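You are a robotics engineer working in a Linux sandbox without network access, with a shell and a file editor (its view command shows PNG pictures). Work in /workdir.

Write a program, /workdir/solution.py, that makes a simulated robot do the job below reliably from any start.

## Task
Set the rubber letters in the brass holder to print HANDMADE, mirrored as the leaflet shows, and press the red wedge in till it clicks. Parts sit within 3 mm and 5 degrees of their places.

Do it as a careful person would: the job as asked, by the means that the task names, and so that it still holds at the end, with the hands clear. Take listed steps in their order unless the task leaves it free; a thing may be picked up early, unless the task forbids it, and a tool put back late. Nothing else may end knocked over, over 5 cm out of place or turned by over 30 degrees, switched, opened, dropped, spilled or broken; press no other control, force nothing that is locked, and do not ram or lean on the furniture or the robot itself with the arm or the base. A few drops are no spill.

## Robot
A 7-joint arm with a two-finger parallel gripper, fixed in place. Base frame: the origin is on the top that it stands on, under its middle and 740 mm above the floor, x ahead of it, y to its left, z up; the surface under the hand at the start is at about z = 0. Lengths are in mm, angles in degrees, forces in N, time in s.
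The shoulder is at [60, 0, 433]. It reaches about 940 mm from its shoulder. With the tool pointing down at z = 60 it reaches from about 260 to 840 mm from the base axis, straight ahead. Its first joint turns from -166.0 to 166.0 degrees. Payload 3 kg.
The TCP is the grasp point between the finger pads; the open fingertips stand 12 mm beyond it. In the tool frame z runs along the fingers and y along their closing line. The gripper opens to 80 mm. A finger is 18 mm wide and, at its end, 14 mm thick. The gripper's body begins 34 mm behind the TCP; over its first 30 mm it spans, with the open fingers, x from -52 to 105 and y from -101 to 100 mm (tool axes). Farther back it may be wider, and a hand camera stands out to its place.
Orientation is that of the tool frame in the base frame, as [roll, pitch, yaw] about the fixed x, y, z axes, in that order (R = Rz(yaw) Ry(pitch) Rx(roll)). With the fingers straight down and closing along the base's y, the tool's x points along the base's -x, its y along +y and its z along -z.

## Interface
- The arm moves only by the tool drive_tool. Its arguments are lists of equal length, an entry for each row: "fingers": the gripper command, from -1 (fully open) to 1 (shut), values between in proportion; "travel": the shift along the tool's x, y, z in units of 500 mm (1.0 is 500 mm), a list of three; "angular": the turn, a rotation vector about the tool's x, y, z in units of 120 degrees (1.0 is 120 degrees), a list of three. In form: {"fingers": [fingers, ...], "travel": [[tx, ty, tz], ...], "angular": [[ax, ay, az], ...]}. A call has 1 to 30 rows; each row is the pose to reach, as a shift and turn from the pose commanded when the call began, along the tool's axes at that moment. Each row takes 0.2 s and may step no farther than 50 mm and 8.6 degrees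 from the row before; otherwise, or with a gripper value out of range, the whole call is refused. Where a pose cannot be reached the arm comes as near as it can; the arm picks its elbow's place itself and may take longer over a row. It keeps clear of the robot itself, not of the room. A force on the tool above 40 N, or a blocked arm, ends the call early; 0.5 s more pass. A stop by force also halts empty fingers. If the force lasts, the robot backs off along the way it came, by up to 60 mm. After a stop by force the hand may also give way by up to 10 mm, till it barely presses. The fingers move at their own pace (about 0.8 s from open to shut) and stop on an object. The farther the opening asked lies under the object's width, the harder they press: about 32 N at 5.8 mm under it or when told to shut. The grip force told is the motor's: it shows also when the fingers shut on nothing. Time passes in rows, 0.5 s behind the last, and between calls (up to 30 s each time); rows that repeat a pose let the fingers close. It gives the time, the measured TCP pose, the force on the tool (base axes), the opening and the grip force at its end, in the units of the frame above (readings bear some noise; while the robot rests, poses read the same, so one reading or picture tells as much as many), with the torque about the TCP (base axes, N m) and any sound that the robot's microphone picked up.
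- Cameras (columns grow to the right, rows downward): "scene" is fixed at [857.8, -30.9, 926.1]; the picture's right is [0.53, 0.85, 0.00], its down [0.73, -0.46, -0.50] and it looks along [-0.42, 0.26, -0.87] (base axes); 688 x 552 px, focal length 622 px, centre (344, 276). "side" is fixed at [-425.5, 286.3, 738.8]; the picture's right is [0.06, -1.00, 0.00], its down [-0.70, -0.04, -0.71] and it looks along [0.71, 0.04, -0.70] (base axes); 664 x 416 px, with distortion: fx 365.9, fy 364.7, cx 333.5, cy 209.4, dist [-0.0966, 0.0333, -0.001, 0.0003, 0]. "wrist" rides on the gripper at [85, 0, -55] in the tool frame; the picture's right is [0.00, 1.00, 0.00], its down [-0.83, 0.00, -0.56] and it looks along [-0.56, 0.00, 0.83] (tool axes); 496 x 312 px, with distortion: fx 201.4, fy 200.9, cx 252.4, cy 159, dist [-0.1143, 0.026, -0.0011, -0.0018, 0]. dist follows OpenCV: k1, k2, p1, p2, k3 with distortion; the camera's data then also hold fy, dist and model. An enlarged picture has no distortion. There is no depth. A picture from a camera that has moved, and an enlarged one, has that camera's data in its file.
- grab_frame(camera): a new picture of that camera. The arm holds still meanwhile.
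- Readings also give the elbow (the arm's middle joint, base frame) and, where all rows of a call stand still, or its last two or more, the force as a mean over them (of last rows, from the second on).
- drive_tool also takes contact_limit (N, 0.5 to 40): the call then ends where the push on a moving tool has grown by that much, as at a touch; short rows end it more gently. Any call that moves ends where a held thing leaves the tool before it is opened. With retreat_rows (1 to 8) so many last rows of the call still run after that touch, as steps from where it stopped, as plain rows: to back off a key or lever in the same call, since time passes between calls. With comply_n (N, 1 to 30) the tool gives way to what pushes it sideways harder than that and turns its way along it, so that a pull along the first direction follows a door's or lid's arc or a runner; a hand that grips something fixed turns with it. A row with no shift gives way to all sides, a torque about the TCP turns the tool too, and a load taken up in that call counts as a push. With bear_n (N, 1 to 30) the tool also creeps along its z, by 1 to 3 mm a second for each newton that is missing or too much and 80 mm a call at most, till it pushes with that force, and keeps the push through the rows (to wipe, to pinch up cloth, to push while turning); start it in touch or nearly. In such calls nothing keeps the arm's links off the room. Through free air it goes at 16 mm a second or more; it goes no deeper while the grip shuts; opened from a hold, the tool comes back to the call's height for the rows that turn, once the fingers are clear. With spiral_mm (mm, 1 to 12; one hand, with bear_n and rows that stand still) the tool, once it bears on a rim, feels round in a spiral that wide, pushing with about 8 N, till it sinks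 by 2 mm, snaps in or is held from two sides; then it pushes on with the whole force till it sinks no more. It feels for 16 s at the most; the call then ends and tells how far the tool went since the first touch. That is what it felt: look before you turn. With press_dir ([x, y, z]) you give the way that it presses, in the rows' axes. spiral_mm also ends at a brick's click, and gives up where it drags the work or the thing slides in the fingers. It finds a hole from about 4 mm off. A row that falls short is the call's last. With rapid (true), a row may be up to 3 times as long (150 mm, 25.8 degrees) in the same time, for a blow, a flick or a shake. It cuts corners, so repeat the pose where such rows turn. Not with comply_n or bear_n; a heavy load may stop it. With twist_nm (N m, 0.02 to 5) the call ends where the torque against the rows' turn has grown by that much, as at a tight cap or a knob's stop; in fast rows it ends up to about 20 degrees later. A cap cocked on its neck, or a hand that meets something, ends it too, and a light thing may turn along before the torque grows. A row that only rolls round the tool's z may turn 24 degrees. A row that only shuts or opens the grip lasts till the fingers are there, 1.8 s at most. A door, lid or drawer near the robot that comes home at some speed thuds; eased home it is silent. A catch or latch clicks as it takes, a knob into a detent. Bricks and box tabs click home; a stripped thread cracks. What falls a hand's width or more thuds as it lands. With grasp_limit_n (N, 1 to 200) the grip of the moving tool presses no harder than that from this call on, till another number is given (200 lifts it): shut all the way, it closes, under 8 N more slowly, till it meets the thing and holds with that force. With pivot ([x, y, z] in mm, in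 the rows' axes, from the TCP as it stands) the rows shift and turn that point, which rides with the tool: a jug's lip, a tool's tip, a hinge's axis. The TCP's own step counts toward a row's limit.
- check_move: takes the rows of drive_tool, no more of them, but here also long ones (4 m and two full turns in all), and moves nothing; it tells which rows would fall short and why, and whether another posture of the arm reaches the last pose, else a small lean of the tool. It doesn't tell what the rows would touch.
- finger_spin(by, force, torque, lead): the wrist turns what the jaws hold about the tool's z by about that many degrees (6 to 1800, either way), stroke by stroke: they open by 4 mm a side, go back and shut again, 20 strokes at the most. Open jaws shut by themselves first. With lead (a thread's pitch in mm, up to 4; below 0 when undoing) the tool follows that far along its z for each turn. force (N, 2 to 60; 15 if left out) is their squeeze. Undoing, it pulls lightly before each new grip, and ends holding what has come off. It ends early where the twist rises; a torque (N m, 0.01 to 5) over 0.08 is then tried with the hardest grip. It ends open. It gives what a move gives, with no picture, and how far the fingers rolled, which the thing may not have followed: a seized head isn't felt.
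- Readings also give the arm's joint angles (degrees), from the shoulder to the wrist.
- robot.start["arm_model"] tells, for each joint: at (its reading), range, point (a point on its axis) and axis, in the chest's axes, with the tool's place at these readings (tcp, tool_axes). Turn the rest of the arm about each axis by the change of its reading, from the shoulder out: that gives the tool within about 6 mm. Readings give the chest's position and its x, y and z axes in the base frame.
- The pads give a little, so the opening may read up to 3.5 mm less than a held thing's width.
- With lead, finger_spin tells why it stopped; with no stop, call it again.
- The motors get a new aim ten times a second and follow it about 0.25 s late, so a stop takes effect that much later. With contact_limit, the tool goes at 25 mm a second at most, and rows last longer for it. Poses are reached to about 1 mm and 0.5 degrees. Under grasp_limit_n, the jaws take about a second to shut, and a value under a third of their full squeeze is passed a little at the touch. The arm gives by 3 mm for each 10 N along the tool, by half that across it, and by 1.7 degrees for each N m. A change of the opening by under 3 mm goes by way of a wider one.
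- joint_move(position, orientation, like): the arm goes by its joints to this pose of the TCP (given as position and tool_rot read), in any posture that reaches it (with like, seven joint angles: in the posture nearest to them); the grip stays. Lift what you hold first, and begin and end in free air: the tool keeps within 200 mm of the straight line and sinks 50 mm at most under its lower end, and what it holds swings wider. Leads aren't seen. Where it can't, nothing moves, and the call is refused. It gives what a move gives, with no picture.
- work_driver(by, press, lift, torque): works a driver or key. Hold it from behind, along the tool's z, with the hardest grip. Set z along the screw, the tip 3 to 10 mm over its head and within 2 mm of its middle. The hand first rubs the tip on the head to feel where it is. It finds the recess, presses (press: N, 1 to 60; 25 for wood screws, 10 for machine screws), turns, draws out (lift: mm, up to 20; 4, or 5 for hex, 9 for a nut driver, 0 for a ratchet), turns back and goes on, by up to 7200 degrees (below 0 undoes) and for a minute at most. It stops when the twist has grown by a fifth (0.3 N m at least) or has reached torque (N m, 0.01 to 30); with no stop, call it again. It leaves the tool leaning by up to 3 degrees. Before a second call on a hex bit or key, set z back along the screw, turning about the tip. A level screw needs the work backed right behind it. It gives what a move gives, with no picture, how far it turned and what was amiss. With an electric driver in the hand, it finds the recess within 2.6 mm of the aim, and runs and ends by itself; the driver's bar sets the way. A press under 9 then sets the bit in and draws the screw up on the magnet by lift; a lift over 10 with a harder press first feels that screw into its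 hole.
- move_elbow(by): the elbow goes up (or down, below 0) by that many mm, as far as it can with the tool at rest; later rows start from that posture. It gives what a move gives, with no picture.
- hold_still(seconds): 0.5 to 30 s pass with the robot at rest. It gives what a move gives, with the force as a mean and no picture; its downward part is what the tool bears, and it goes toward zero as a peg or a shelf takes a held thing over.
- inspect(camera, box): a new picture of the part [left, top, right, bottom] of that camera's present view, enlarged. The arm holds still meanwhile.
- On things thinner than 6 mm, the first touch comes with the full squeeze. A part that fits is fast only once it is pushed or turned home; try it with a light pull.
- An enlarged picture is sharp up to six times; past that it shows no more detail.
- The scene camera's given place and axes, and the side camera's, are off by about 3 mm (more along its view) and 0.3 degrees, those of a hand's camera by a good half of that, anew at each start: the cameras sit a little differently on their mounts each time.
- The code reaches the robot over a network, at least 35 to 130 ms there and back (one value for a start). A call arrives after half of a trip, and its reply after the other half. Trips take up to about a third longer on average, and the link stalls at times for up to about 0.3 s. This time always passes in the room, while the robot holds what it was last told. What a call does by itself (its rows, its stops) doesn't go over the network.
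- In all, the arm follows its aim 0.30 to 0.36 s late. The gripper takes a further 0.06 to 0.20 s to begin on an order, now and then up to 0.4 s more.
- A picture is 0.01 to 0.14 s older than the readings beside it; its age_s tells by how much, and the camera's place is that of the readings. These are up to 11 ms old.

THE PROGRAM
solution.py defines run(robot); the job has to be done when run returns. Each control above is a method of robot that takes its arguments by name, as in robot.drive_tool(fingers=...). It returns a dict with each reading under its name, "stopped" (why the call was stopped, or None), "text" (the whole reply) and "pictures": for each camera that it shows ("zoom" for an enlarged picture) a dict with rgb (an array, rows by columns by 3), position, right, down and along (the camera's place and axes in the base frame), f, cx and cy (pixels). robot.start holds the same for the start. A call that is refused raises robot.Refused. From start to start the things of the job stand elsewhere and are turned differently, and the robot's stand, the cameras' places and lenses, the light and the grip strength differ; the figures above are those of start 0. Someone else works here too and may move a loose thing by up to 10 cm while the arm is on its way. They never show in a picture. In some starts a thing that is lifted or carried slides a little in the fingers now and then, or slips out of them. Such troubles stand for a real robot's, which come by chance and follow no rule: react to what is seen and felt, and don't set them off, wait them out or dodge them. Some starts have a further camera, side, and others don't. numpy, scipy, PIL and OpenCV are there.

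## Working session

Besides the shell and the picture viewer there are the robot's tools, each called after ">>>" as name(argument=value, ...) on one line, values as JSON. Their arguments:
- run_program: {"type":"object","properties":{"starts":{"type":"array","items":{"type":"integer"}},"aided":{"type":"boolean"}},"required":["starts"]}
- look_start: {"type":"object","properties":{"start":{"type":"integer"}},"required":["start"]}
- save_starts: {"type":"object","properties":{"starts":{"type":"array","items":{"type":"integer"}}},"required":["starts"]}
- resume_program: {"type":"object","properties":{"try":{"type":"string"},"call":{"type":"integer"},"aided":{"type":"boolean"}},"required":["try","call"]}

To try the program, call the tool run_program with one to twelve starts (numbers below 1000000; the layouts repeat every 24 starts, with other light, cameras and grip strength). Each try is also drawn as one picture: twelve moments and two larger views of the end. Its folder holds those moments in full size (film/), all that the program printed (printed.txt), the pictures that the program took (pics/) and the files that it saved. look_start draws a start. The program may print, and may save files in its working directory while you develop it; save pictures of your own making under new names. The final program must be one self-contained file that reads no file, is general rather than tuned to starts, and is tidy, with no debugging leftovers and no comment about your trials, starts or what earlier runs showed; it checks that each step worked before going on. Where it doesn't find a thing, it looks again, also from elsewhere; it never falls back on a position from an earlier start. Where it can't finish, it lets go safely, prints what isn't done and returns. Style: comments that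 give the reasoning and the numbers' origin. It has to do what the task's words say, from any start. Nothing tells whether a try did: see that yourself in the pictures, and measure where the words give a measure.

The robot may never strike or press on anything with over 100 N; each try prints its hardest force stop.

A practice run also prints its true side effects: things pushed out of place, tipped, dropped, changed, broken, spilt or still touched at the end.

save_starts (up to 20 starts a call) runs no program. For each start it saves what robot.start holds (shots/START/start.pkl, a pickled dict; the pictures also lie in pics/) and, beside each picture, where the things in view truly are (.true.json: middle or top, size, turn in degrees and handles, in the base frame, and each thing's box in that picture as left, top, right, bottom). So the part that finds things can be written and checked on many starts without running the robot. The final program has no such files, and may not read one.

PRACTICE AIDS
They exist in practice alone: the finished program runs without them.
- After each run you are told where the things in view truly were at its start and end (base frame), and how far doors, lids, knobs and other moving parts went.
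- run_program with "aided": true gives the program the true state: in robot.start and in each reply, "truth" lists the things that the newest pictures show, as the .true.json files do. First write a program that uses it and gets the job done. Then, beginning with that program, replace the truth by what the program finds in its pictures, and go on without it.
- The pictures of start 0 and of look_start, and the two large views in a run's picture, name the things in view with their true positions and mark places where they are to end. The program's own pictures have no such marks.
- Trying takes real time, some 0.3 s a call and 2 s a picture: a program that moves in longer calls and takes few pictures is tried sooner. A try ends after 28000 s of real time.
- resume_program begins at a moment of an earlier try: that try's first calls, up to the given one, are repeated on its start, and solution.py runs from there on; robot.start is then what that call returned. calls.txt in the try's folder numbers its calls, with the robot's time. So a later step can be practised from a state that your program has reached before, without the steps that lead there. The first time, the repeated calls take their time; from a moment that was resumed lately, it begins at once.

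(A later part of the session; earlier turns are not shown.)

>>> run_program(starts=[19], aided=true)

```text
start 19: the program ran to its end; ended at 666 s after 417 calls; force stops 0; side effects: none; picture: runs/013_start19/film.png
truly, at the start (base frame, mm): brass letter holder middle [511.0, 301.0, 13.0], turned -159.0 degrees; rubber letter e middle [404.0, 135.0, 18.0], turned -21.0 degrees; rubber letter d middle [502.0, 152.0, 18.0], turned 116.0 degrees; rubber letter a middle [671.0, 177.0, 24.0], turned -30.0 degrees; rubber letter m middle [661.0, 110.0, 18.0], turned -171.0 degrees; rubber letter d middle [259.0, 391.0, 18.0], turned 64.0 degrees; rubber letter n middle [754.0, 377.0, 18.0], turned -84.0 degrees; rubber letter a middle [370.0, 359.0, 18.0], turned 34.0 degrees; rubber letter h middle [331.0, 149.0, 18.0], turned -139.0 degrees; red wedge middle [651.0, 385.0, 22.0], turned -82.0 degrees; word stamp leaflet middle [483.0, 530.0, 133.0], turned -1.0 degrees; rubber letter t middle [185.0, 277.0, 24.0], turned -2.0 degrees; rubber letter s middle [183.0, 207.0, 24.0], turned -2.0 degrees; first letter board middle [184.0, 242.0, 6.0], turned -2.0 degrees; second letter board middle [758.0, 235.0, 9.0], turned 1.0 degrees; rubber letter r middle [817.0, 271.0, 24.0], turned 1.0 degrees
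truly, at the end (base frame, mm): brass letter holder middle [511.0, 301.0, 13.0], turned -159.0 degrees; rubber letter e middle [584.0, 328.0, 27.0], turned -159.0 degrees; rubber letter d middle [565.0, 321.0, 27.0], turned -159.0 degrees; rubber letter a middle [472.0, 286.0, 27.0], turned -159.0 degrees; rubber letter m middle [527.0, 308.0, 27.0], turned -159.0 degrees; rubber letter d middle [509.0, 300.0, 27.0], turned -159.0 degrees; rubber letter n middle [490.0, 293.0, 27.0], turned -159.0 degrees; rubber letter a middle [546.0, 314.0, 27.0], turned -159.0 degrees; rubber letter h middle [453.0, 279.0, 27.0], turned -159.0 degrees; red wedge middle [435.0, 272.0, 31.0], turned -159.0 degrees; word stamp leaflet middle [483.0, 530.0, 133.0], turned -1.0 degrees; second letter board middle [758.0, 235.0, 9.0], turned 1.0 degrees; rubber letter t middle [185.0, 277.0, 24.0], turned -2.0 degrees; rubber letter r middle [817.0, 271.0, 24.0], turned 1.0 degrees; rubber letter s middle [183.0, 207.0, 24.0], turned -2.0 degrees; first letter board middle [184.0, 242.0, 6.0], turned -2.0 degrees
HANDMADE is set, and the wedge has clicked in.
pictures 128 real 830 cpu 153 drops []
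```

View /workdir/runs/013_start19/film.png

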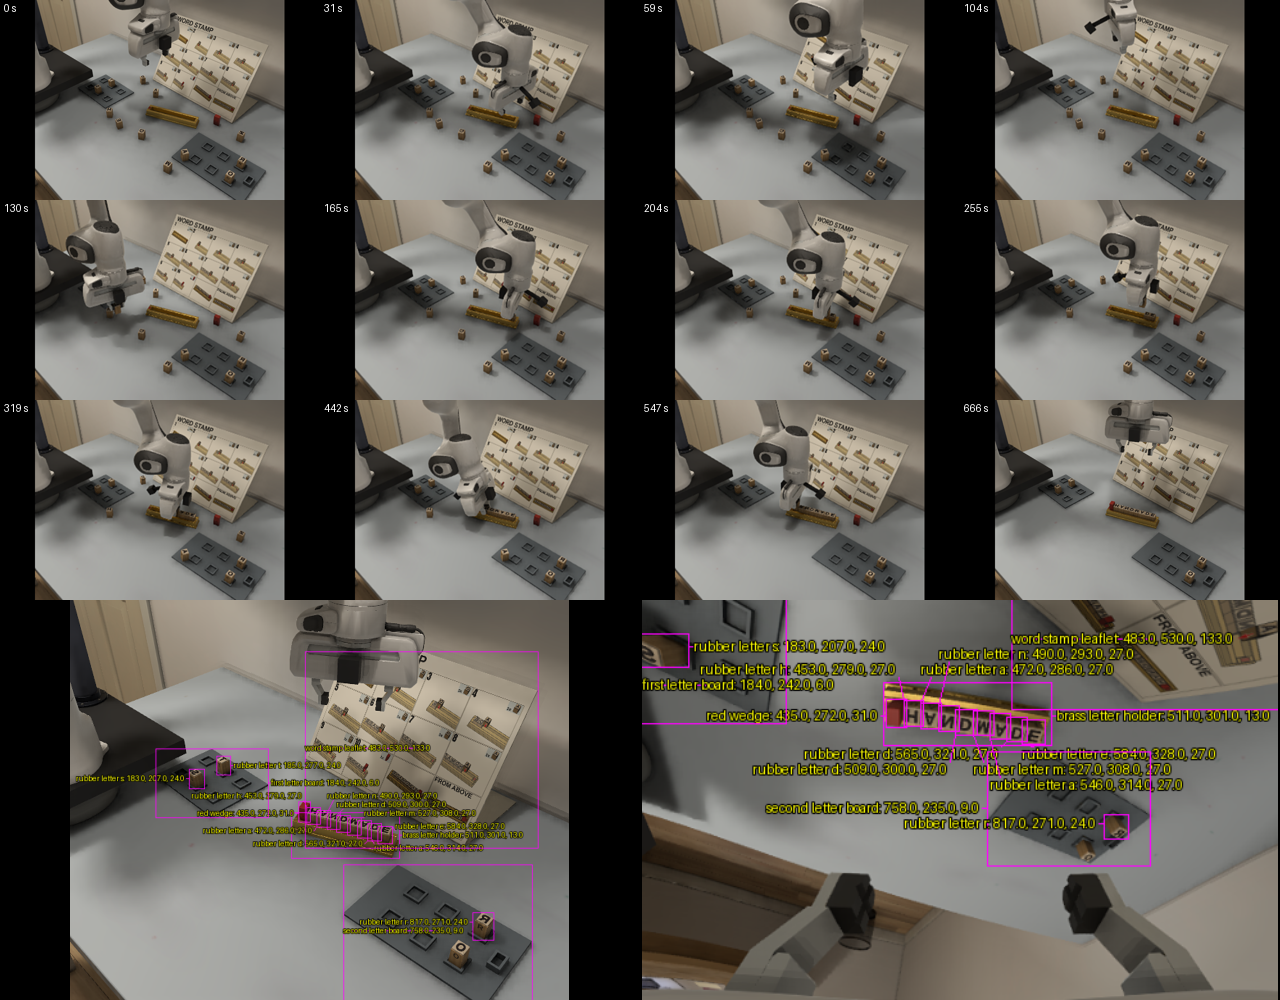

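```bash
cd /workdir; cut -c1-190 runs/013_start19/log.txt | grep -v -E "examine|look +->|^ *[0-9.]+ +(place|grip) " | sed -n '20,175p'
```

```text
  61.4        study (<None? [823.6 200.   21.5] up[-0.02, 0.0, 1.0]>)
  64.9          see (<None? [823.6 200.   21.5] up[-0.02, 0.0, 1.0]>) -> True <None? [818.9 201.1  23.4] up[-0.01, 0.01, 1.0]> truth ter o err [-0.1  0.1 -0.6]
  72.4          see (<None? [818.9 201.1  23.4] up[-0.01, 0.01, 1.0]>) -> True <None? [819.3 201.   24.9] up[-0.01, 0.01, 1.0]> truth ter o err [0.3 0.  0.9]
  77.3          see (<None? [819.3 201.   24.9] up[-0.01, 0.01, 1.0]>) -> True <None? [819.3 201.3  24.7] up[-0.01, 0.01, 1.0]> truth ter o err [0.3 0.3 0.7]
  77.3        study (<None? [673.9 176.7  19.1] up[0.0, -0.0, -1.0]>)
  86.0          see (<None? [673.9 176.7  19.1] up[0.0, -0.0, -1.0]>) -> True <None? [671.8 177.5  21.4] up[-0.01, -0.0, -1.0]> truth ter a err [ 0.8  0.5 -2.6]
  93.0          see (<None? [671.8 177.5  21.4] up[-0.01, -0.0, -1.0]>) -> True <None? [671.8 177.4  21.4] up[0.01, 0.0, -1.0]> truth ter a err [ 0.8  0.4 -2.6]
  97.5          see (<None? [671.8 177.4  21.4] up[0.01, 0.0, -1.0]>) -> True <A [671.7 177.4  24.4] up[-0.0, -0.01, 1.0]> truth ter a err [0.7 0.4 0.4]
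 102.0      search  -> True 
 102.0  advance ()
 102.0    study (<E [403.7 136.1  17.5] up[0.0, 0.0, 1.0]>)
 102.0    take (<E [403.7 136.1  17.5] up[0.0, 0.0, 1.0]>, Grip(w20 [ -0.  -0.  15.   0. 180.   0.]  [[-0.0, -0.0, 28.0], [-0.0, -0.0, 73.0]] J[ 21.  22.   0. 158.   0.   0.  41.]))
 113.0      see (<E [403.7 136.1  17.5] up[0.0, 0.0, 1.0]>) -> True <E [403.7 135.1  18.7] up[-0.01, 0.0, 1.0]> truth ter e err [-0.3  0.1  0.7]
 117.1      see (<E [403.7 135.1  18.7] up[-0.01, 0.0, 1.0]>) -> True <E [403.6 135.1  16.2] up[0.0, 0.01, 1.0]> truth ter e err [-0.4  0.1 -1.8]
 130.3    take  -> Grip(w20 [  0.3  -0.   14.8  -0.  179.7   0. ]  [[-0.0, -0.0, 28.0], [-0.0, -0.0, 73.0]] J[ 21.  22.   0. 158.   0.   0.  41.]) 
 130.3    bring (<E [403.6 135.1  16.2] up[0.0, 0.01, 1.0]>, Grip(w20 [  0.3  -0.   14.8  -0.  179.7   0. ]  [[-0.0, -0.0, 28.0], [-0.0, -0.0, 73.0]] J[ 21.  22.   0. 158.   0.   0.  41.]), 
 130.3      find_holder (-1)
 138.2             fit fit_holder #[38] [-0.2  0.2  0.  -0.   0.  -0.1] 0.63 ()
 138.2        track_holder  -> True [ 510.9  300.8   -0.    -0.     0.  -159.3] err [-0.1 -0.2] -0.3
 141.0      see_hold (<E [403.6 135.1  16.2] up[0.0, 0.01, 1.0]>, Grip(w20 [  0.3  -0.   14.8  -0.  179.7   0. ]  [[-0.0, -0.0, 28.0], [-0.0, -0.0, 73.0]] J[ 21.  22.   0. 158.   0.   0.  41
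 141.0           fit refit #[40] [ 0.5  0.2  1.6 -0.1  1.3 -0. ] 0.87 ()
 141.0      see_hold  -> Grip(w20 [ -0.5   0.   13.2   0.  178.4   0. ]  [[-0.0, -0.0, 28.0], [-0.0, -0.0, 73.0]] J[ 21.  22.   0. 158.   0.   0.  41.]) 
 141.0      insert (<E [403.6 135.1  16.2] up[0.0, 0.01, 1.0]>, Grip(w20 [ -0.5   0.   13.2   0.  178.4   0. ]  [[-0.0, -0.0, 28.0], [-0.0, -0.0, 73.0]] J[ 21.  22.   0. 158.   0.   0.  41.]
 156.2        STOP stopped in row 6: the force on the tool changed by as much as was asked; the commanded pose now lies on the row's line, as far along as the tool got [584.3, 328.4, 47.7] [
 159.9        STOP stopped in row 11: the force on the tool changed by as much as was asked; the commanded pose now lies on the row's line, as far along as the tool got [584.2, 328.3, 40.5] 
 166.8      insert  -> True 
 166.8  advance ()
 166.8    confirm (<E? [583.8 328.1  27.3] up[0.0, 0.0, 1.0]>)
 166.8      seated (0)
 166.8           fit seated #[41] [ 0.4  0.2  0.1 -0.2  0.7  0.2] 0.88 ()
 166.8      seated  -> <E [583.9 328.2  27. ] up[-0.01, -0.0, 1.0]> 
 166.8    confirm  -> True 
 166.8  advance ()
 166.8    study (<D [501.6 154.3  19.7] up[0.0, -0.01, 1.0]>)
 166.8    take (<D [501.6 154.3  19.7] up[0.0, -0.01, 1.0]>, Grip(w20 [  2.   0.  13.   0. 180.   0.]  [[-0.0, -0.0, 28.0], [-0.0, -0.0, 70.0]] J[ 19.  29.   0. 140.   0.  11. -97.]))
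 175.9      see (<D [501.6 154.3  19.7] up[0.0, -0.01, 1.0]>) -> True <D [502.6 152.3  18.2] up[-0.01, -0.01, 1.0]> truth ter d err [0.6 0.3 0.2]
 180.1      see (<D [502.6 152.3  18.2] up[-0.01, -0.01, 1.0]>) -> True <D [502.7 152.2  18.6] up[-0.01, -0.01, 1.0]> truth ter d err [0.7 0.2 0.6]
 193.0    take  -> Grip(w20 [   2.2   -0.    12.5   -0.  -180.    -0. ]  [[-0.0, -0.0, 28.0], [-0.0, -0.0, 70.0]] J[ 19.  29.   0. 140.   0.  11. -97.]) 
 193.0    bring (<D [502.7 152.2  18.6] up[-0.01, -0.01, 1.0]>, Grip(w20 [   2.2   -0.    12.5   -0.  -180.    -0. ]  [[-0.0, -0.0, 28.0], [-0.0, -0.0, 70.0]] J[ 19.  29.   0. 140.   0.  11.
 193.0      find_holder (-1)
 195.3             fit fit_holder #[46] [ 0.1  0.1  0.  -0.  -0.  -0. ] 0.63 ()
 195.3        track_holder  -> True [ 510.9  301.    -0.    -0.     0.  -159.3] err [-0.1 -0. ] -0.3
 198.4      see_hold (<D [502.7 152.2  18.6] up[-0.01, -0.01, 1.0]>, Grip(w20 [   2.2   -0.    12.5   -0.  -180.    -0. ]  [[-0.0, -0.0, 28.0], [-0.0, -0.0, 70.0]] J[ 19.  29.   0. 140.   0.
 198.4           fit refit #[48] [ 0.3  0.2 -0.1  0.2  0.4 -0.1] 0.87 ()
 198.4      see_hold  -> Grip(w20 [  1.8  -0.   12.6  -0.  179.6   0. ]  [[-0.0, -0.0, 28.0], [-0.0, -0.0, 70.0]] J[ 19.  29.   0. 140.   0.  11. -97.]) 
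 198.4      insert (<D [502.7 152.2  18.6] up[-0.01, -0.01, 1.0]>, Grip(w20 [  1.8  -0.   12.6  -0.  179.6   0. ]  [[-0.0, -0.0, 28.0], [-0.0, -0.0, 70.0]] J[ 19.  29.   0. 140.   0.  11. -9
 209.8        STOP stopped in row 7: the force on the tool changed by as much as was asked; the commanded pose now lies on the row's line, as far along as the tool got [563.5, 320.6, 47.1] [
 213.8        STOP stopped in row 11: the force on the tool changed by as much as was asked; the commanded pose now lies on the row's line, as far along as the tool got [563.6, 321.0, 40.3] 
 220.2      insert  -> True 
 220.2  advance ()
 220.2    confirm (<D? [565.3 321.6  27.7] up[0.0, 0.0, 1.0]>)
 220.2      seated (1)
 220.2           fit seated #[49] [ 1.  -0.2 -0.   0.2  0.7  0. ] 0.64 ()
 220.2      seated  -> <D [564.6 321.6  27. ] up[-0.01, 0.0, 1.0]> 
 220.2    confirm  -> True 
 220.2  advance ()
 220.2    study (<A [370.  358.9  15.9] up[-0.0, -0.0, 1.0]>)
 220.2    take (<A [370.  358.9  15.9] up[-0.0, -0.0, 1.0]>, Grip(w20 [  4.  -0.  15. 180.   0.   0.]  [[-0.0, 0.0, 28.0], [-0.0, 0.0, 74.0]] J[  49.   29.   -0.  138.   -0.   13. -165.]))
 228.8      see (<A [370.  358.9  15.9] up[-0.0, -0.0, 1.0]>) -> True <A [370.1 358.6  16.4] up[0.0, 0.0, 1.0]> truth ter a err [ 0.1 -0.4 -1.6]
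 233.0      see (<A [370.1 358.6  16.4] up[0.0, 0.0, 1.0]>) -> True <A [370.1 358.6  16.5] up[0.0, 0.0, 1.0]> truth ter a err [ 0.1 -0.4 -1.5]
 246.3    take  -> Grip(w20 [   4.3    0.    15.  -180.    -0.     0.3]  [[-0.0, 0.0, 28.0], [-0.0, 0.0, 74.0]] J[  49.   29.   -0.  138.   -0.   13. -165.]) 
 246.3    bring (<A [370.1 358.6  16.5] up[0.0, 0.0, 1.0]>, Grip(w20 [   4.3    0.    15.  -180.    -0.     0.3]  [[-0.0, 0.0, 28.0], [-0.0, 0.0, 74.0]] J[  49.   29.   -0.  138.   -0.   13.
 246.3      find_holder (1)
 252.2             fit fit_holder #[54] [ 0.7  0.6  0.  -0.  -0.  -0.3] 0.61 ()
 252.2        track_holder  -> True [ 510.6  300.2   -0.    -0.     0.  -159.2] err [-0.4 -0.8] -0.2
 255.0      see_hold (<A [370.1 358.6  16.5] up[0.0, 0.0, 1.0]>, Grip(w20 [   4.3    0.    15.  -180.    -0.     0.3]  [[-0.0, 0.0, 28.0], [-0.0, 0.0, 74.0]] J[  49.   29.   -0.  138.   -0. 
 255.0           fit refit #[56] [-0.3 -0.5  1.6 -0.  -1.2 -0.1] 0.90 ()
 255.0      see_hold  -> Grip(w20 [   4.9   -0.    13.3 -180.    -0.     2.1]  [[-0.0, 0.0, 28.0], [-0.0, 0.0, 74.0]] J[  49.   29.   -0.  138.   -0.   13. -165.]) 
 255.0      insert (<A [370.1 358.6  16.5] up[0.0, 0.0, 1.0]>, Grip(w20 [   4.9   -0.    13.3 -180.    -0.     2.1]  [[-0.0, 0.0, 28.0], [-0.0, 0.0, 74.0]] J[  49.   29.   -0.  138.   -0.   
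 270.1        STOP stopped in row 6: the force on the tool changed by as much as was asked; the commanded pose now lies on the row's line, as far along as the tool got [542.0, 312.1, 49.0] [
 274.1        STOP stopped in row 12: the force on the tool changed by as much as was asked; the commanded pose now lies on the row's line, as far along as the tool got [541.9, 312.2, 40.7] 
 280.3      insert  -> True 
 280.3  advance ()
 280.3    confirm (<A? [546.5 313.9  27.4] up[-0.0, 0.01, 1.0]>)
 280.3      seated (2)
 280.3           fit seated #[57] [-0.4 -0.2  0.   0.1 -1.  -0.1] 0.91 ()
 280.3      seated  -> <A [547.  314.3  27. ] up[0.02, 0.0, 1.0]> 
 280.3    confirm  -> True 
 280.3  advance ()
 280.3    study (<M [661.  109.9  16.4] up[0.04, -0.04, 1.0]>)
 280.3    take (<M [661.  109.9  16.4] up[0.04, -0.04, 1.0]>, Grip(w20 [  2.   0.  13. 180.   0.   0.]  [[0.0, -1.0, 28.0], [0.0, -1.0, 74.0]] J[  9.  42.   1. 109.   3.  30.  -2.]))
 287.5      see (<M [661.  109.9  16.4] up[0.04, -0.04, 1.0]>) -> True <M [661.2 109.9  18.7] up[0.02, -0.01, 1.0]> truth ter m err [ 0.2 -0.1  0.7]
 291.8      see (<M [661.2 109.9  18.7] up[0.02, -0.01, 1.0]>) -> True <M [661.3 109.8  18.8] up[0.01, -0.01, 1.0]> truth ter m err [ 0.3 -0.2  0.8]
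 304.8    take  -> Grip(w20 [   2.5    0.    12.5 -180.     0.    -0.1]  [[0.0, -1.0, 28.0], [0.0, -1.0, 74.0]] J[  9.  42.   1. 109.   3.  30.  -2.]) 
 304.8    bring (<M [661.3 109.8  18.8] up[0.01, -0.01, 1.0]>, Grip(w20 [   2.5    0.    12.5 -180.     0.    -0.1]  [[0.0, -1.0, 28.0], [0.0, -1.0, 74.0]] J[  9.  42.   1. 109.   3.  30.  -
 304.8      find_holder (1)
 307.0             fit fit_holder #[61] [ 0.7  0.5  0.  -0.  -0.  -0.3] 0.60 ()
 307.0        track_holder  -> True [ 511.   300.7   -0.    -0.     0.  -159.2] err [-0.  -0.3] -0.2
 309.8      see_hold (<M [661.3 109.8  18.8] up[0.01, -0.01, 1.0]>, Grip(w20 [   2.5    0.    12.5 -180.     0.    -0.1]  [[0.0, -1.0, 28.0], [0.0, -1.0, 74.0]] J[  9.  42.   1. 109.   3.  3
 309.8           fit refit #[63] [-0.2  0.1 -0.6 -0.3 -0.8 -0.1] 0.85 ()
 309.8      see_hold  -> Grip(w20 [  2.9  -0.   13.  180.   -0.   -1.1]  [[0.0, -1.0, 28.0], [0.0, -1.0, 74.0]] J[  9.  42.   1. 109.   3.  30.  -2.]) 
 309.8      insert (<M [661.3 109.8  18.8] up[0.01, -0.01, 1.0]>, Grip(w20 [  2.9  -0.   13.  180.   -0.   -1.1]  [[0.0, -1.0, 28.0], [0.0, -1.0, 74.0]] J[  9.  42.   1. 109.   3.  30.  -2.]
 320.7        STOP stopped in row 7: the force on the tool changed by as much as was asked; the commanded pose now lies on the row's line, as far along as the tool got [525.1, 306.1, 47.1] [
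 324.6        STOP stopped in row 11: the force on the tool changed by as much as was asked; the commanded pose now lies on the row's line, as far along as the tool got [524.9, 306.6, 40.3] 
 330.8      insert  -> True 
 330.8  advance ()
 330.8    confirm (<M? [527.6 307.6  27.3] up[-0.0, 0.01, 1.0]>)
 330.8      seated (3)
 330.8           fit seated #[64] [ 0.  -0.7 -0.  -0.  -1.  -0.2] 0.87 ()
 330.8      seated  -> <M [528.  307.9  27. ] up[0.02, -0.0, 1.0]> 
 330.8    confirm  -> True 
 330.8  advance ()
 330.8    study (<D [259.6 390.7  18.1] up[0.0, -0.01, 1.0]>)
 330.8    take (<D [259.6 390.7  18.1] up[0.0, -0.01, 1.0]>, Grip(w20 [  2.   0.  13.   0. 180.   0.]  [[-0.0, 0.0, 28.0], [-0.0, 0.0, 72.0]] J[ 64.  27.  -1. 145.  -0.   8.   0.]))
 336.9      see (<D [259.6 390.7  18.1] up[0.0, -0.01, 1.0]>) -> True <D [259.3 391.1  19.5] up[-0.01, -0.01, 1.0]> truth ter d err [0.3 0.1 1.5]
 340.8      see (<D [259.3 391.1  19.5] up[-0.01, -0.01, 1.0]>) -> True <D [259.2 391.2  18.9] up[-0.01, -0.01, 1.0]> truth ter d err [0.2 0.2 0.9]
 354.1    take  -> Grip(w20 [  2.5   0.   12.8   0.  179.9   0. ]  [[-0.0, 0.0, 28.0], [-0.0, 0.0, 72.0]] J[ 64.  27.  -1. 145.  -0.   8.   0.]) 
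 354.1    bring (<D [259.2 391.2  18.9] up[-0.01, -0.01, 1.0]>, Grip(w20 [  2.5   0.   12.8   0.  179.9   0. ]  [[-0.0, 0.0, 28.0], [-0.0, 0.0, 72.0]] J[ 64.  27.  -1. 145.  -0.   8.   0.]),
 354.1      find_holder (-1)
 359.6             fit fit_holder #[68] [ 0.1  0.1 -0.  -0.   0.  -0. ] 0.64 ()
 359.6        track_holder  -> True [ 510.9  301.    -0.    -0.     0.  -159.2] err [-0.1 -0. ] -0.2
 362.0      see_hold (<D [259.2 391.2  18.9] up[-0.01, -0.01, 1.0]>, Grip(w20 [  2.5   0.   12.8   0.  179.9   0. ]  [[-0.0, 0.0, 28.0], [-0.0, 0.0, 72.0]] J[ 64.  27.  -1. 145.  -0.   8.   
 362.0           fit refit #[70] [-0.   0.5 -0.7  0.1  0.9 -0.1] 0.86 ()
 362.0      see_hold  -> Grip(w20 [  2.3  -0.   13.6   0.  178.9   0. ]  [[-0.0, 0.0, 28.0], [-0.0, 0.0, 72.0]] J[ 64.  27.  -1. 145.  -0.   8.   0.]) 
 362.0      insert (<D [259.2 391.2  18.9] up[-0.01, -0.01, 1.0]>, Grip(w20 [  2.3  -0.   13.6   0.  178.9   0. ]  [[-0.0, 0.0, 28.0], [-0.0, 0.0, 72.0]] J[ 64.  27.  -1. 145.  -0.   8.   0.
 379.8        STOP stopped in row 11: the force on the tool changed by as much as was asked; the commanded pose now lies on the row's line, as far along as the tool got [507.2, 300.0, 41.3] 
 386.7      insert  -> True 
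 386.7  advance ()
 386.7    confirm (<D? [509.3 300.8  27.7] up[-0.0, -0.0, 1.0]>)
 386.7      seated (4)
 386.7           fit seated #[71] [ 0.6  0.   0.1  0.1  0.5 -0.1] 0.84 ()
 389.7           fit fit_holder #[72] [ 0.1 -0.   0.  -0.  -0.  -0. ] 0.74 ()
 389.7      track_holder  -> True [ 511.4  300.8   -0.    -0.     0.  -159.2] err [ 0.4 -0.2] -0.2
 389.7      seated (4)
 389.7           fit seated #[73] [ 1.2 -0.2  0.1  0.4 -0.4 -0.1] 0.72 ()
 389.7      seated  -> <D [508.9 300.1  27. ] up[0.01, 0.01, 1.0]> 
 389.7    confirm  -> True 
 389.7  advance ()
 389.7    study (<N [753.7 376.4  17.8] up[-0.01, -0.02, 1.0]>)
 389.7    take (<N [753.7 376.4  17.8] up[-0.01, -0.02, 1.0]>, Grip(w20 [   6.    -0.    15.  -177.3   -0.    31.3]  [[1.0, 0.0, 28.0], [1.0, 0.0, 73.0]] J[ 21.  70.   7.  57.  18.  49. -84.
 400.4      see (<N [753.7 376.4  17.8] up[-0.01, -0.02, 1.0]>) -> True <N [754.4 376.7  16.7] up[-0.0, -0.0, 1.0]> truth ter n err [ 0.4 -0.3 -1.3]
 404.8      see (<N [754.4 376.7  16.7] up[-0.0, -0.0, 1.0]>) -> True <N [754.5 376.7  18.5] up[0.01, -0.01, 1.0]> truth ter n err [ 0.5 -0.3  0.5]
 418.1    take  -> Grip(w20 [   5.8   -0.    14.6 -177.3   -0.    30.8]  [[1.0, 0.0, 28.0], [1.0, 0.0, 73.0]] J[ 21.  70.   7.  57.  18.  49. -84.]) 
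 418.1    bring (<N [754.5 376.7  18.5] up[0.01, -0.01, 1.0]>, Grip(w20 [   5.8   -0.    14.6 -177.3   -0.    30.8]  [[1.0, 0.0, 28.0], [1.0, 0.0, 73.0]] J[ 21.  70.   7.  57.  18.  49. -84.
 418.1      find_holder (1)
 424.3             fit fit_holder #[77] [ 0.6  0.6  0.  -0.  -0.  -0.2] 0.59 ()
 424.3        track_holder  -> True [ 510.9  300.5   -0.    -0.     0.  -159.2] err [-0.1 -0.5] -0.2
 427.5      see_hold (<N [754.5 376.7  18.5] up[0.01, -0.01, 1.0]>, Grip(w20 [   5.8   -0.    14.6 -177.3   -0.    30.8]  [[1.0, 0.0, 28.0], [1.0, 0.0, 73.0]] J[ 21.  70.   7.  57.  18.  49.
 427.5           fit refit #[79] [ 0.9 -0.3  1.4 -0.1  0.6 -0.1] 0.83 ()
 427.5      see_hold  -> Grip(w20 [   4.8   -0.    13.2 -177.5   -0.    29.9]  [[1.0, 0.0, 28.0], [1.0, 0.0, 73.0]] J[ 21.  70.   7.  57.  18.  49. -84.]) 
 427.5      insert (<N [754.5 376.7  18.5] up[0.01, -0.01, 1.0]>, Grip(w20 [   4.8   -0.    13.2 -177.5   -0.    29.9]  [[1.0, 0.0, 28.0], [1.0, 0.0, 73.0]] J[ 21.  70.   7.  57.  18.  49. -
 438.4        STOP stopped in row 7: the force on the tool changed by as much as was asked; the commanded pose now lies on the row's line, as far along as the tool got [485.4, 290.6, 47.9] [
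 441.8        STOP stopped in row 10: the force on the tool changed by as much as was asked; the commanded pose now lies on the row's line, as far along as the tool got [485.3, 290.9, 41.9] 
 448.3      insert  -> True 
 448.3  advance ()
 448.3    confirm (<N? [489.8 292.6  28.7] up[0.0, -0.0, 1.0]>)
 448.3      seated (5)
 448.3           fit seated #[80] [ 0.  -0.7  0.1 -0.1 -1.2 -0.2] 0.92 ()
 448.3      seated  -> <N? [490.6 293.4  27.1] up[0.02, -0.0, 1.0]> 
 448.3    confirm  -> True 
 448.3  advance ()
 448.3    study (<A [671.7 177.4  24.4] up[-0.0, -0.01, 1.0]>)
 448.3    take (<A [671.7 177.4  24.4] up[-0.0, -0.01, 1.0]>, Grip(w20 [  2.   0.  13.   0. 180.   0.]  [[0.0, 0.0, 28.0], [0.0, 0.0, 66.0]] J[ 16.  45.  -0. 103.  -0.  32.  47.]))
 455.9      see (<A [671.7 177.4  24.4] up[-0.0, -0.01, 1.0]>) -> True <A [672.2 177.5  23.9] up[-0.02, -0.02, 1.0]> truth ter a err [ 1.2  0.5 -0.1]
 459.6      see (<A [672.2 177.5  23.9] up[-0.02, -0.02, 1.0]>) -> True <A [672.  177.5  24.2] up[-0.02, -0.01, 1.0]> truth ter a err [1.  0.5 0.2]
 472.4    take  -> Grip(w20 [  1.2   0.   13.5   0.  179.7  -0. ]  [[0.0, 0.0, 28.0], [0.0, 0.0, 66.0]] J[ 16.  45.  -0. 103.  -0.  32.  47.]) 
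```

```bash
cd /workdir; cat > dev/lg.sh <<'EOF'
#!/bin/bash
# short log: lg.sh run [from] [to]
f=$(ls -d /workdir/runs/$(printf %03d $1)_*)/log.txt
awk -v a=${2:-0} -v b=${3:-99999} '{t=$1+0} t>=a && t<=b' $f | sed -E 's/stopped in row ([0-9]+): the force on the tool changed by as much as was asked; the commanded pose now lies on the row.s line, as far along as the tool got/touch r\1/; s/ +/ /g; s/ \[\[[^J]*J/ J/g; s/-0\. /0 /g; s/-0\.0,/0,/g' | grep -v -E "${SKIP:-^ ?[0-9.]+ (study|bring|insert \(|see_hold|place|grip|advance|confirm \(|seated \(|look|examine|take ->|find_holder)}" | cut -c1-${W:-170}
EOF
chmod +x dev/lg.sh; dev/lg.sh 13 540
```

```text
 541.1 fit refit #[94] [ 0.4 0.4 -0.1 0 1.1 -0.1] 0.88 ()
 553.6 STOP touch r8 [452.3, 278.2, 48.2] [-1.7, -0.9, -0.2] 19.1 []
 557.3 STOP touch r11 [451.8, 278.5, 40.4] [-0.3, 0.5, -0.4] 19.1 []
 563.8 insert -> True 
 563.8 fit seated #[95] [ 0.5 0. 0. 0 0.6 -0.1] 0.91 ()
 563.8 seated -> <H? [452.9 278.8 27. ] up[-0.01, 0, 1.0]> 
 563.8 confirm -> True 
 563.8 check_row ()
 569.1 fit fit_holder #[96] [ 0.3 0.2 0 0. 0 0 ] 0.73 ()
 569.1 track_holder -> True [ 511.2 301.3 0 0 0. -159.2] err [0.2 0.3] -0.2
 569.1 fit seated #[97] [ 0.2 0.3 0.2 -0.5 0.6 -0.1] 0.86 ()
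 569.1 seated -> <E [584.5 328.8 27.2] up[-0.01, -0.01, 1.0]> 
 569.1 fit seated #[98] [ 0.1 0.4 0.3 -0.6 0.1 0. ] 0.92 ()
 569.1 seated -> <D [565.9 321.7 27.3] up[0, -0.01, 1.0]> 
 569.1 fit seated #[99] [ 0.2 0.3 0.3 -0.6 0 0 ] 0.92 ()
 569.1 seated -> <A [547.2 314.6 27.2] up[0.0, -0.01, 1.0]> 
 572.3 fit fit_holder #[100] [-0.7 0.2 0. 0. 0 0.2] 0.69 ()
 572.3 track_holder -> True [ 511.7 301.4 0 0 0. -159.1] err [0.7 0.4] -0.1
 572.3 fit seated #[101] [ 0.6 0. -0.1 -0.2 -0.1 0. ] 0.85 ()
 572.3 seated -> <M [528.5 307.8 26.9] up[0.0, 0, 1.0]> 
 572.3 fit seated #[102] [ 0.6 0.1 0.1 -0.3 0.1 0. ] 0.87 ()
 572.3 seated -> <D [509.8 300.5 27. ] up[0, -0.01, 1.0]> 
 572.3 fit seated #[103] [ 0.6 0 0 -0.2 0 -0.1] 0.92 ()
 572.3 seated -> <N [491. 293.5 26.9] up[0.0, 0, 1.0]> 
 575.5 fit fit_holder #[104] [ 0.4 0. 0 0. 0. 0.3] 0.67 ()
 575.5 track_holder -> True [ 511.6 301.3 0 0 0. -159. ] err [0.6 0.3] -0.0
 575.5 fit seated #[105] [ 0.5 0.1 0. -0.3 0. -0.1] 0.86 ()
 575.5 seated -> <A [472.5 286.2 27. ] up[0, -0.01, 1.0]> 
 575.5 fit seated #[106] [ 0.8 -0.1 -0.2 -0.1 0.6 0 ] 0.91 ()
 575.5 seated -> <H [453.5 279.1 26.8] up[-0.01, 0, 1.0]> 
 575.5 check_row -> True 
 575.5 take (<wedge [655.8 386.4 18. ] up[0, 0.0, 1.0]>, Grip(w20 [ 4. 0. 15. 180. 0. 0.] J[ 33. 54. 0. 84. 0. 41. -66.]))
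 586.5 see (<wedge [655.8 386.4 18. ] up[0, 0.0, 1.0]>) -> True <wedge? [651.7 384.8 21.3] up[0.0, 0.0, 1.0]> truth wedge err [ 0.7 -0.2 -0.7]
 593.4 see (<wedge? [651.7 384.8 21.3] up[0.0, 0.0, 1.0]>) -> True <wedge [651.7 384.7 21.4] up[0, 0.0, 1.0]> truth wedge err [ 0.7 -0.3 -0.6]
 593.4 take (<wedge [651.7 384.7 21.4] up[0, 0.0, 1.0]>, Grip(w20 [ 4. 0. 15. 180. 0. 0.] J[ 33. 54. 0. 86. 0. 40. -65.]))
 603.0 see (<wedge [651.7 384.7 21.4] up[0, 0.0, 1.0]>) -> True <wedge [651.7 384.6 21.6] up[0, 0.0, 1.0]> truth wedge err [ 0.7 -0.4 -0.4]
 608.6 see (<wedge [651.7 384.6 21.6] up[0, 0.0, 1.0]>) -> True <wedge [651.7 384.6 21.8] up[0.0, 0.0, 1.0]> truth wedge err [ 0.7 -0.4 -0.2]
 627.4 fit fit_holder #[113] [ 0.6 0.6 0. 0 0. -0.3] 0.52 ()
 627.4 track_holder -> True [ 510.9 300.5 0 0 0. -159.3] err [-0.1 -0.5] -0.3
 630.2 fit refit #[115] [-0.8 0.1 0.2 0. -0.6 0 ] 0.92 ()
 645.4 STOP touch r11 [431.5, 270.6, 45.7] [-2.7, -0.6, -0.7] 19.7 ['heard: snap']
 651.6 insert -> True 
 651.6 fit seated #[116] [ 0.2 0 0. 0 0.2 -0.1] 0.85 ()
 651.6 seated -> <wedge? [436.4 272.2 31. ] up[0, 0, 1.0]> 
 651.6 confirm -> True 
 651.6 check_row ()
 654.8 fit fit_holder #[117] [ 0. 0.4 0. 0. 0. -0.1] 0.58 ()
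 654.8 track_holder -> True [ 510.5 300.5 0 0 0. -159.4] err [-0.5 -0.5] -0.4
 654.8 fit seated #[118] [-0.5 0.1 0 -0.2 -0.6 0.1] 0.67 ()
 654.8 seated -> <E [584.5 328.2 26.9] up[0.01, 0, 1.0]> 
 654.8 fit seated #[119] [-0.2 0. 0. -0.3 0 0.1] 0.92 ()
 654.8 seated -> <D [565.4 321.1 27. ] up[0.0, 0, 1.0]> 
 654.8 fit seated #[120] [-0.2 0.1 0.1 -0.2 -0.4 0.1] 0.87 ()
 654.8 seated -> <A [546.7 314. 27. ] up[0.01, 0, 1.0]> 
 657.8 fit fit_holder #[121] [ 0.2 0.4 0. 0. 0. -0.3] 0.67 ()
 657.8 track_holder -> True [ 510.9 300.6 0 0 0. -159.5] err [-0.1 -0.4] -0.5
 657.8 fit seated #[122] [ 0. -0.1 -0.2 0 -0.8 0.1] 0.79 ()
 657.8 seated -> <M [528.1 307.2 26.8] up[0.01, 0, 1.0]> 
 657.8 fit seated #[123] [ 0.1 -0.1 -0.1 -0.2 0.1 0 ] 0.90 ()
 657.8 seated -> <D [509.3 300.1 26.8] up[0, 0, 1.0]> 
 657.8 fit seated #[124] [ 0. 0. 0 -0.2 -0.1 0.1] 0.76 ()
 657.8 seated -> <N [490.7 293. 26.9] up[0.0, 0, 1.0]> 
 660.5 fit fit_holder #[125] [ 1.8 0.4 0. 0. 0. -0.2] 0.67 ()
 660.5 track_holder -> True [ 511.2 300.7 0 0 0. -159.5] err [ 0.2 -0.3] -0.5
 660.5 fit seated #[126] [ 0.3 0 -0.1 -0.2 -0.4 -0.2] 0.88 ()
 660.5 seated -> <A [472.1 286.1 26.8] up[0.01, 0, 1.0]> 
 660.5 fit seated #[127] [ 0.3 0 -0.1 -0.1 0.3 -0.1] 0.77 ()
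 660.5 seated -> <H [453.4 279. 26.9] up[-0.01, 0, 1.0]> 
 660.5 fit seated #[128] [ 1.1 -0.1 -0.2 0 0. 0.3] 0.79 ()
 660.5 seated -> <wedge [435.7 272.5 30.8] up[0, 0, 1.0]> 
 660.5 check_row -> True 
```

>>> run_program(starts=[0,14,3], aided=true)

```text
start 0: the program ran to its end; ended at 1827 s after 921 calls; force stops 0; side effects: none; picture: runs/014_start0/film.png
truly, at the start (base frame, mm): brass letter holder middle [247.0, 230.0, 13.0], turned -77.0 degrees; rubber letter e middle [20.0, 511.0, 18.0], turned 175.0 degrees; rubber letter d middle [359.0, 190.0, 18.0], turned -39.0 degrees; rubber letter a middle [438.0, 363.0, 18.0], turned -45.0 degrees; rubber letter m middle [781.0, 311.0, 18.0], turned 59.0 degrees; rubber letter d middle [-102.0, 318.0, 10.0], turned 9.0 degrees; rubber letter n middle [668.0, 431.0, 18.0], turned 127.0 degrees; rubber letter a middle [175.0, 226.0, 18.0], turned 64.0 degrees; rubber letter h middle [204.0, 402.0, 18.0], turned 35.0 degrees; red wedge middle [668.0, 219.0, 28.0], turned -61.0 degrees; word stamp leaflet middle [337.0, 565.0, 133.0], turned -2.0 degrees; rubber letter t middle [20.0, 351.0, 24.0], turned 11.0 degrees; rubber letter s middle [33.0, 282.0, 24.0], turned 11.0 degrees; first letter board middle [26.0, 316.0, 6.0], turned 11.0 degrees; second letter board middle [614.0, 294.0, 9.0], turned 0.0 degrees; rubber letter r middle [673.0, 329.0, 24.0], turned 0.0 degrees
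truly, at the end (base frame, mm): brass letter holder middle [261.0, 229.0, 13.0], turned -78.0 degrees; rubber letter e middle [245.0, 305.0, 27.0], turned -78.0 degrees; rubber letter d middle [359.0, 190.0, 18.0], turned -39.0 degrees; rubber letter a middle [438.0, 363.0, 18.0], turned -45.0 degrees; rubber letter m middle [781.0, 311.0, 18.0], turned 59.0 degrees; rubber letter d middle [-85.0, 457.0, 10.0], turned 144.0 degrees; rubber letter n middle [668.0, 431.0, 18.0], turned 127.0 degrees; rubber letter a middle [175.0, 226.0, 18.0], turned 64.0 degrees; rubber letter h middle [204.0, 402.0, 18.0], turned 35.0 degrees; red wedge middle [668.0, 219.0, 28.0], turned -61.0 degrees; second letter board middle [614.0, 294.0, 9.0], turned 0.0 degrees; rubber letter o middle [674.0, 259.0, 24.0], turned 0.0 degrees; rubber letter r middle [673.0, 329.0, 24.0], turned 0.0 degrees; word stamp leaflet middle [337.0, 565.0, 133.0], turned -2.0 degrees; rubber letter s middle [33.0, 282.0, 24.0], turned 11.0 degrees; first letter board middle [26.0, 316.0, 6.0], turned 11.0 degrees
Traceback (most recent call last):
  File "solution.py", line 2054, in run
    try: _run(robot)
         ~~~~^^^^^^^
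  File "solution.py", line 1958, in run
    job.work()
    ~~~~~~~~^^
  File "solution.py", line 1939, in work
    self.advance()
    ~~~~~~~~~~~~^^
  File "solution.py", line 1988, in g
    try: r=f(*a,**k)
           ~^^^^^^^^
  File "solution.py", line 1889, in advance
    bench.take_stock()
    ~~~~~~~~~~~~~~~~^^
  File "solution.py", line 1988, in g
    try: r=f(*a,**k)
           ~^^^^^^^^
  File "solution.py", line 1314, in take_stock
    if not self.search(near, complete):
           ~~~~~~~~~~~^^^^^^^^^^^^^^^^
  File "solution.py", line 1988, in g
    try: r=f(*a,**k)
           ~^^^^^^^^
  File "solution.py", line 1273, in search
    view = self.look(pieces)
  File "solution.py", line 1988, in g
    try: r=f(*a,**k)
           ~^^^^^^^^
  File "solution.py", line 1111, in look
    view = self.arm.frame()
  File "solution.py", line 1037, in frame
    return self.view(self.robot.grab_frame(camera="wrist")["pictures"]["wrist"])
           ~~~~~~~~~^^^^^^^^^^^^^^^^^^^^^^^^^^^^^^^^^^^^^^^^^^^^^^^^^^^^^^^^^^^^
  File "solution.py", line 2029, in view
    if NPIC[0]>270: raise RuntimeError('picture cap')
                    ^^^^^^^^^^^^^^^^^^^^^^^^^^^^^^^^^
RuntimeError: picture cap

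pictures 271 real 2061 cpu 487 drops []

start 14: the program ran to its end; ended at 1386 s after 747 calls; force stops 0; side effects: none; picture: runs/014_start14/film.png
truly, at the start (base frame, mm): brass letter holder middle [321.0, 255.0, 13.0], turned -75.0 degrees; rubber letter e middle [448.0, 304.0, 18.0], turned -61.0 degrees; rubber letter d middle [445.0, 395.0, 18.0], turned 77.0 degrees; rubber letter a middle [718.0, 536.0, 18.0], turned -31.0 degrees; rubber letter m middle [558.0, 259.0, 18.0], turned 94.0 degrees; rubber letter d middle [317.0, 397.0, 18.0], turned -129.0 degrees; rubber letter n middle [457.0, 189.0, 18.0], turned 103.0 degrees; rubber letter a middle [-46.0, 335.0, 18.0], turned -140.0 degrees; rubber letter h middle [162.0, 485.0, 18.0], turned 142.0 degrees; red wedge middle [492.0, 384.0, 22.0], turned -89.0 degrees
truly, at the end (base frame, mm): brass letter holder middle [322.0, 255.0, 13.0], turned -75.0 degrees; rubber letter e middle [302.0, 330.0, 27.0], turned -75.0 degrees; rubber letter d middle [445.0, 395.0, 18.0], turned 77.0 degrees; rubber letter a middle [718.0, 536.0, 18.0], turned -31.0 degrees; rubber letter m middle [317.0, 272.0, 27.0], turned -74.0 degrees; rubber letter d middle [306.0, 311.0, 27.0], turned -75.0 degrees; rubber letter n middle [457.0, 189.0, 18.0], turned 103.0 degrees; rubber letter a middle [312.0, 292.0, 27.0], turned -75.0 degrees; rubber letter h middle [162.0, 485.0, 18.0], turned 142.0 degrees; red wedge middle [492.0, 384.0, 22.0], turned -89.0 degrees; rubber letter o middle [792.0, 248.0, 24.0], turned 0.0 degrees; second letter board middle [732.0, 283.0, 9.0], turned 0.0 degrees; rubber letter r middle [792.0, 318.0, 24.0], turned 0.0 degrees; word stamp leaflet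 middle [426.0, 571.0, 133.0], turned -3.0 degrees
truly, parts that move: room light switch rocker turns from -7 (shut) to 7 (open) degrees: 7 at the start, 7 to 7 on the way, 7 at the end
Traceback (most recent call last):
  File "solution.py", line 2054, in run
    try: _run(robot)
         ~~~~^^^^^^^
  File "solution.py", line 1958, in run
    job.work()
    ~~~~~~~~^^
  File "solution.py", line 1939, in work
    self.advance()
    ~~~~~~~~~~~~^^
  File "solution.py", line 1988, in g
    try: r=f(*a,**k)
           ~^^^^^^^^
  File "solution.py", line 1889, in advance
    bench.take_stock()
    ~~~~~~~~~~~~~~~~^^
  File "solution.py", line 1988, in g
    try: r=f(*a,**k)
           ~^^^^^^^^
  File "solution.py", line 1314, in take_stock
    if not self.search(near, complete):
           ~~~~~~~~~~~^^^^^^^^^^^^^^^^
  File "solution.py", line 1988, in g
    try: r=f(*a,**k)
           ~^^^^^^^^
  File "solution.py", line 1273, in search
    view = self.look(pieces)
  File "solution.py", line 1988, in g
    try: r=f(*a,**k)
           ~^^^^^^^^
  File "solution.py", line 1111, in look
    view = self.arm.frame()
  File "solution.py", line 1037, in frame
    return self.view(self.robot.grab_frame(camera="wrist")["pictures"]["wrist"])
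           ~~~~~~~~~^^^^^^^^^^^^^^^^^^^^^^^^^^^^^^^^^^^^^^^^^^^^^^^^^^^^^^^^^^^^
  File "solution.py", line 2029, in view
    if NPIC[0]>270: raise RuntimeError('picture cap')
                    ^^^^^^^^^^^^^^^^^^^^^^^^^^^^^^^^^
RuntimeError: picture cap

pictures 271 real 1829 cpu 460 drops [array([302.9, 329.1,  57.1])]

start 3: the program ran to its end; ended at 204 s after 138 calls; force stops 0; side effects: none; picture: runs/014_start3/film.png
truly, at the start (base frame, mm): brass letter holder middle [317.0, 115.0, 13.0], turned 90.0 degrees; rubber letter e middle [16.0, 227.0, 24.0], turned 92.0 degrees; rubber letter d middle [441.0, 114.0, 18.0], turned -132.0 degrees; rubber letter a middle [706.0, 461.0, 18.0], turned -90.0 degrees; rubber letter m middle [495.0, 224.0, 18.0], turned -26.0 degrees; rubber letter d middle [260.0, 346.0, 18.0], turned -100.0 degrees; rubber letter n middle [257.0, 232.0, 18.0], turned 36.0 degrees; rubber letter a middle [485.0, 329.0, 18.0], turned -152.0 degrees; rubber letter h middle [108.0, 487.0, 18.0], turned -150.0 degrees; red wedge middle [781.0, 347.0, 7.0], turned -168.0 degrees; second letter board middle [675.0, 234.0, 9.0], turned -3.0 degrees; rubber letter o middle [733.0, 196.0, 24.0], turned -3.0 degrees; rubber letter r middle [737.0, 266.0, 24.0], turned -3.0 degrees; rubber letter s middle [112.0, 222.0, 24.0], turned -3.0 degrees; word stamp leaflet middle [358.0, 519.0, 133.0], turned 2.0 degrees
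truly, at the end (base frame, mm): brass letter holder middle [317.0, 115.0, 13.0], turned 90.0 degrees; rubber letter e middle [16.0, 227.0, 24.0], turned 92.0 degrees; rubber letter d middle [441.0, 114.0, 18.0], turned -132.0 degrees; rubber letter a middle [706.0, 461.0, 18.0], turned -90.0 degrees; rubber letter m middle [495.0, 224.0, 18.0], turned -26.0 degrees; rubber letter d middle [260.0, 346.0, 18.0], turned -100.0 degrees; rubber letter n middle [257.0, 232.0, 18.0], turned 36.0 degrees; rubber letter a middle [485.0, 329.0, 18.0], turned -152.0 degrees; rubber letter h middle [108.0, 487.0, 18.0], turned -150.0 degrees; red wedge middle [781.0, 347.0, 7.0], turned -168.0 degrees; rubber letter s middle [112.0, 222.0, 24.0], turned -3.0 degrees; rubber letter t middle [115.0, 292.0, 24.0], turned -3.0 degrees; first letter board middle [114.0, 257.0, 6.0], turned -3.0 degrees; word stamp leaflet middle [358.0, 519.0, 133.0], turned 2.0 degrees; second letter board middle [675.0, 234.0, 9.0], turned -3.0 degrees
Not finished: E could not be set. Not done: E, D, A, M, D, N, A, H, wedge.
pictures 39 real 283 cpu 85 drops []
```

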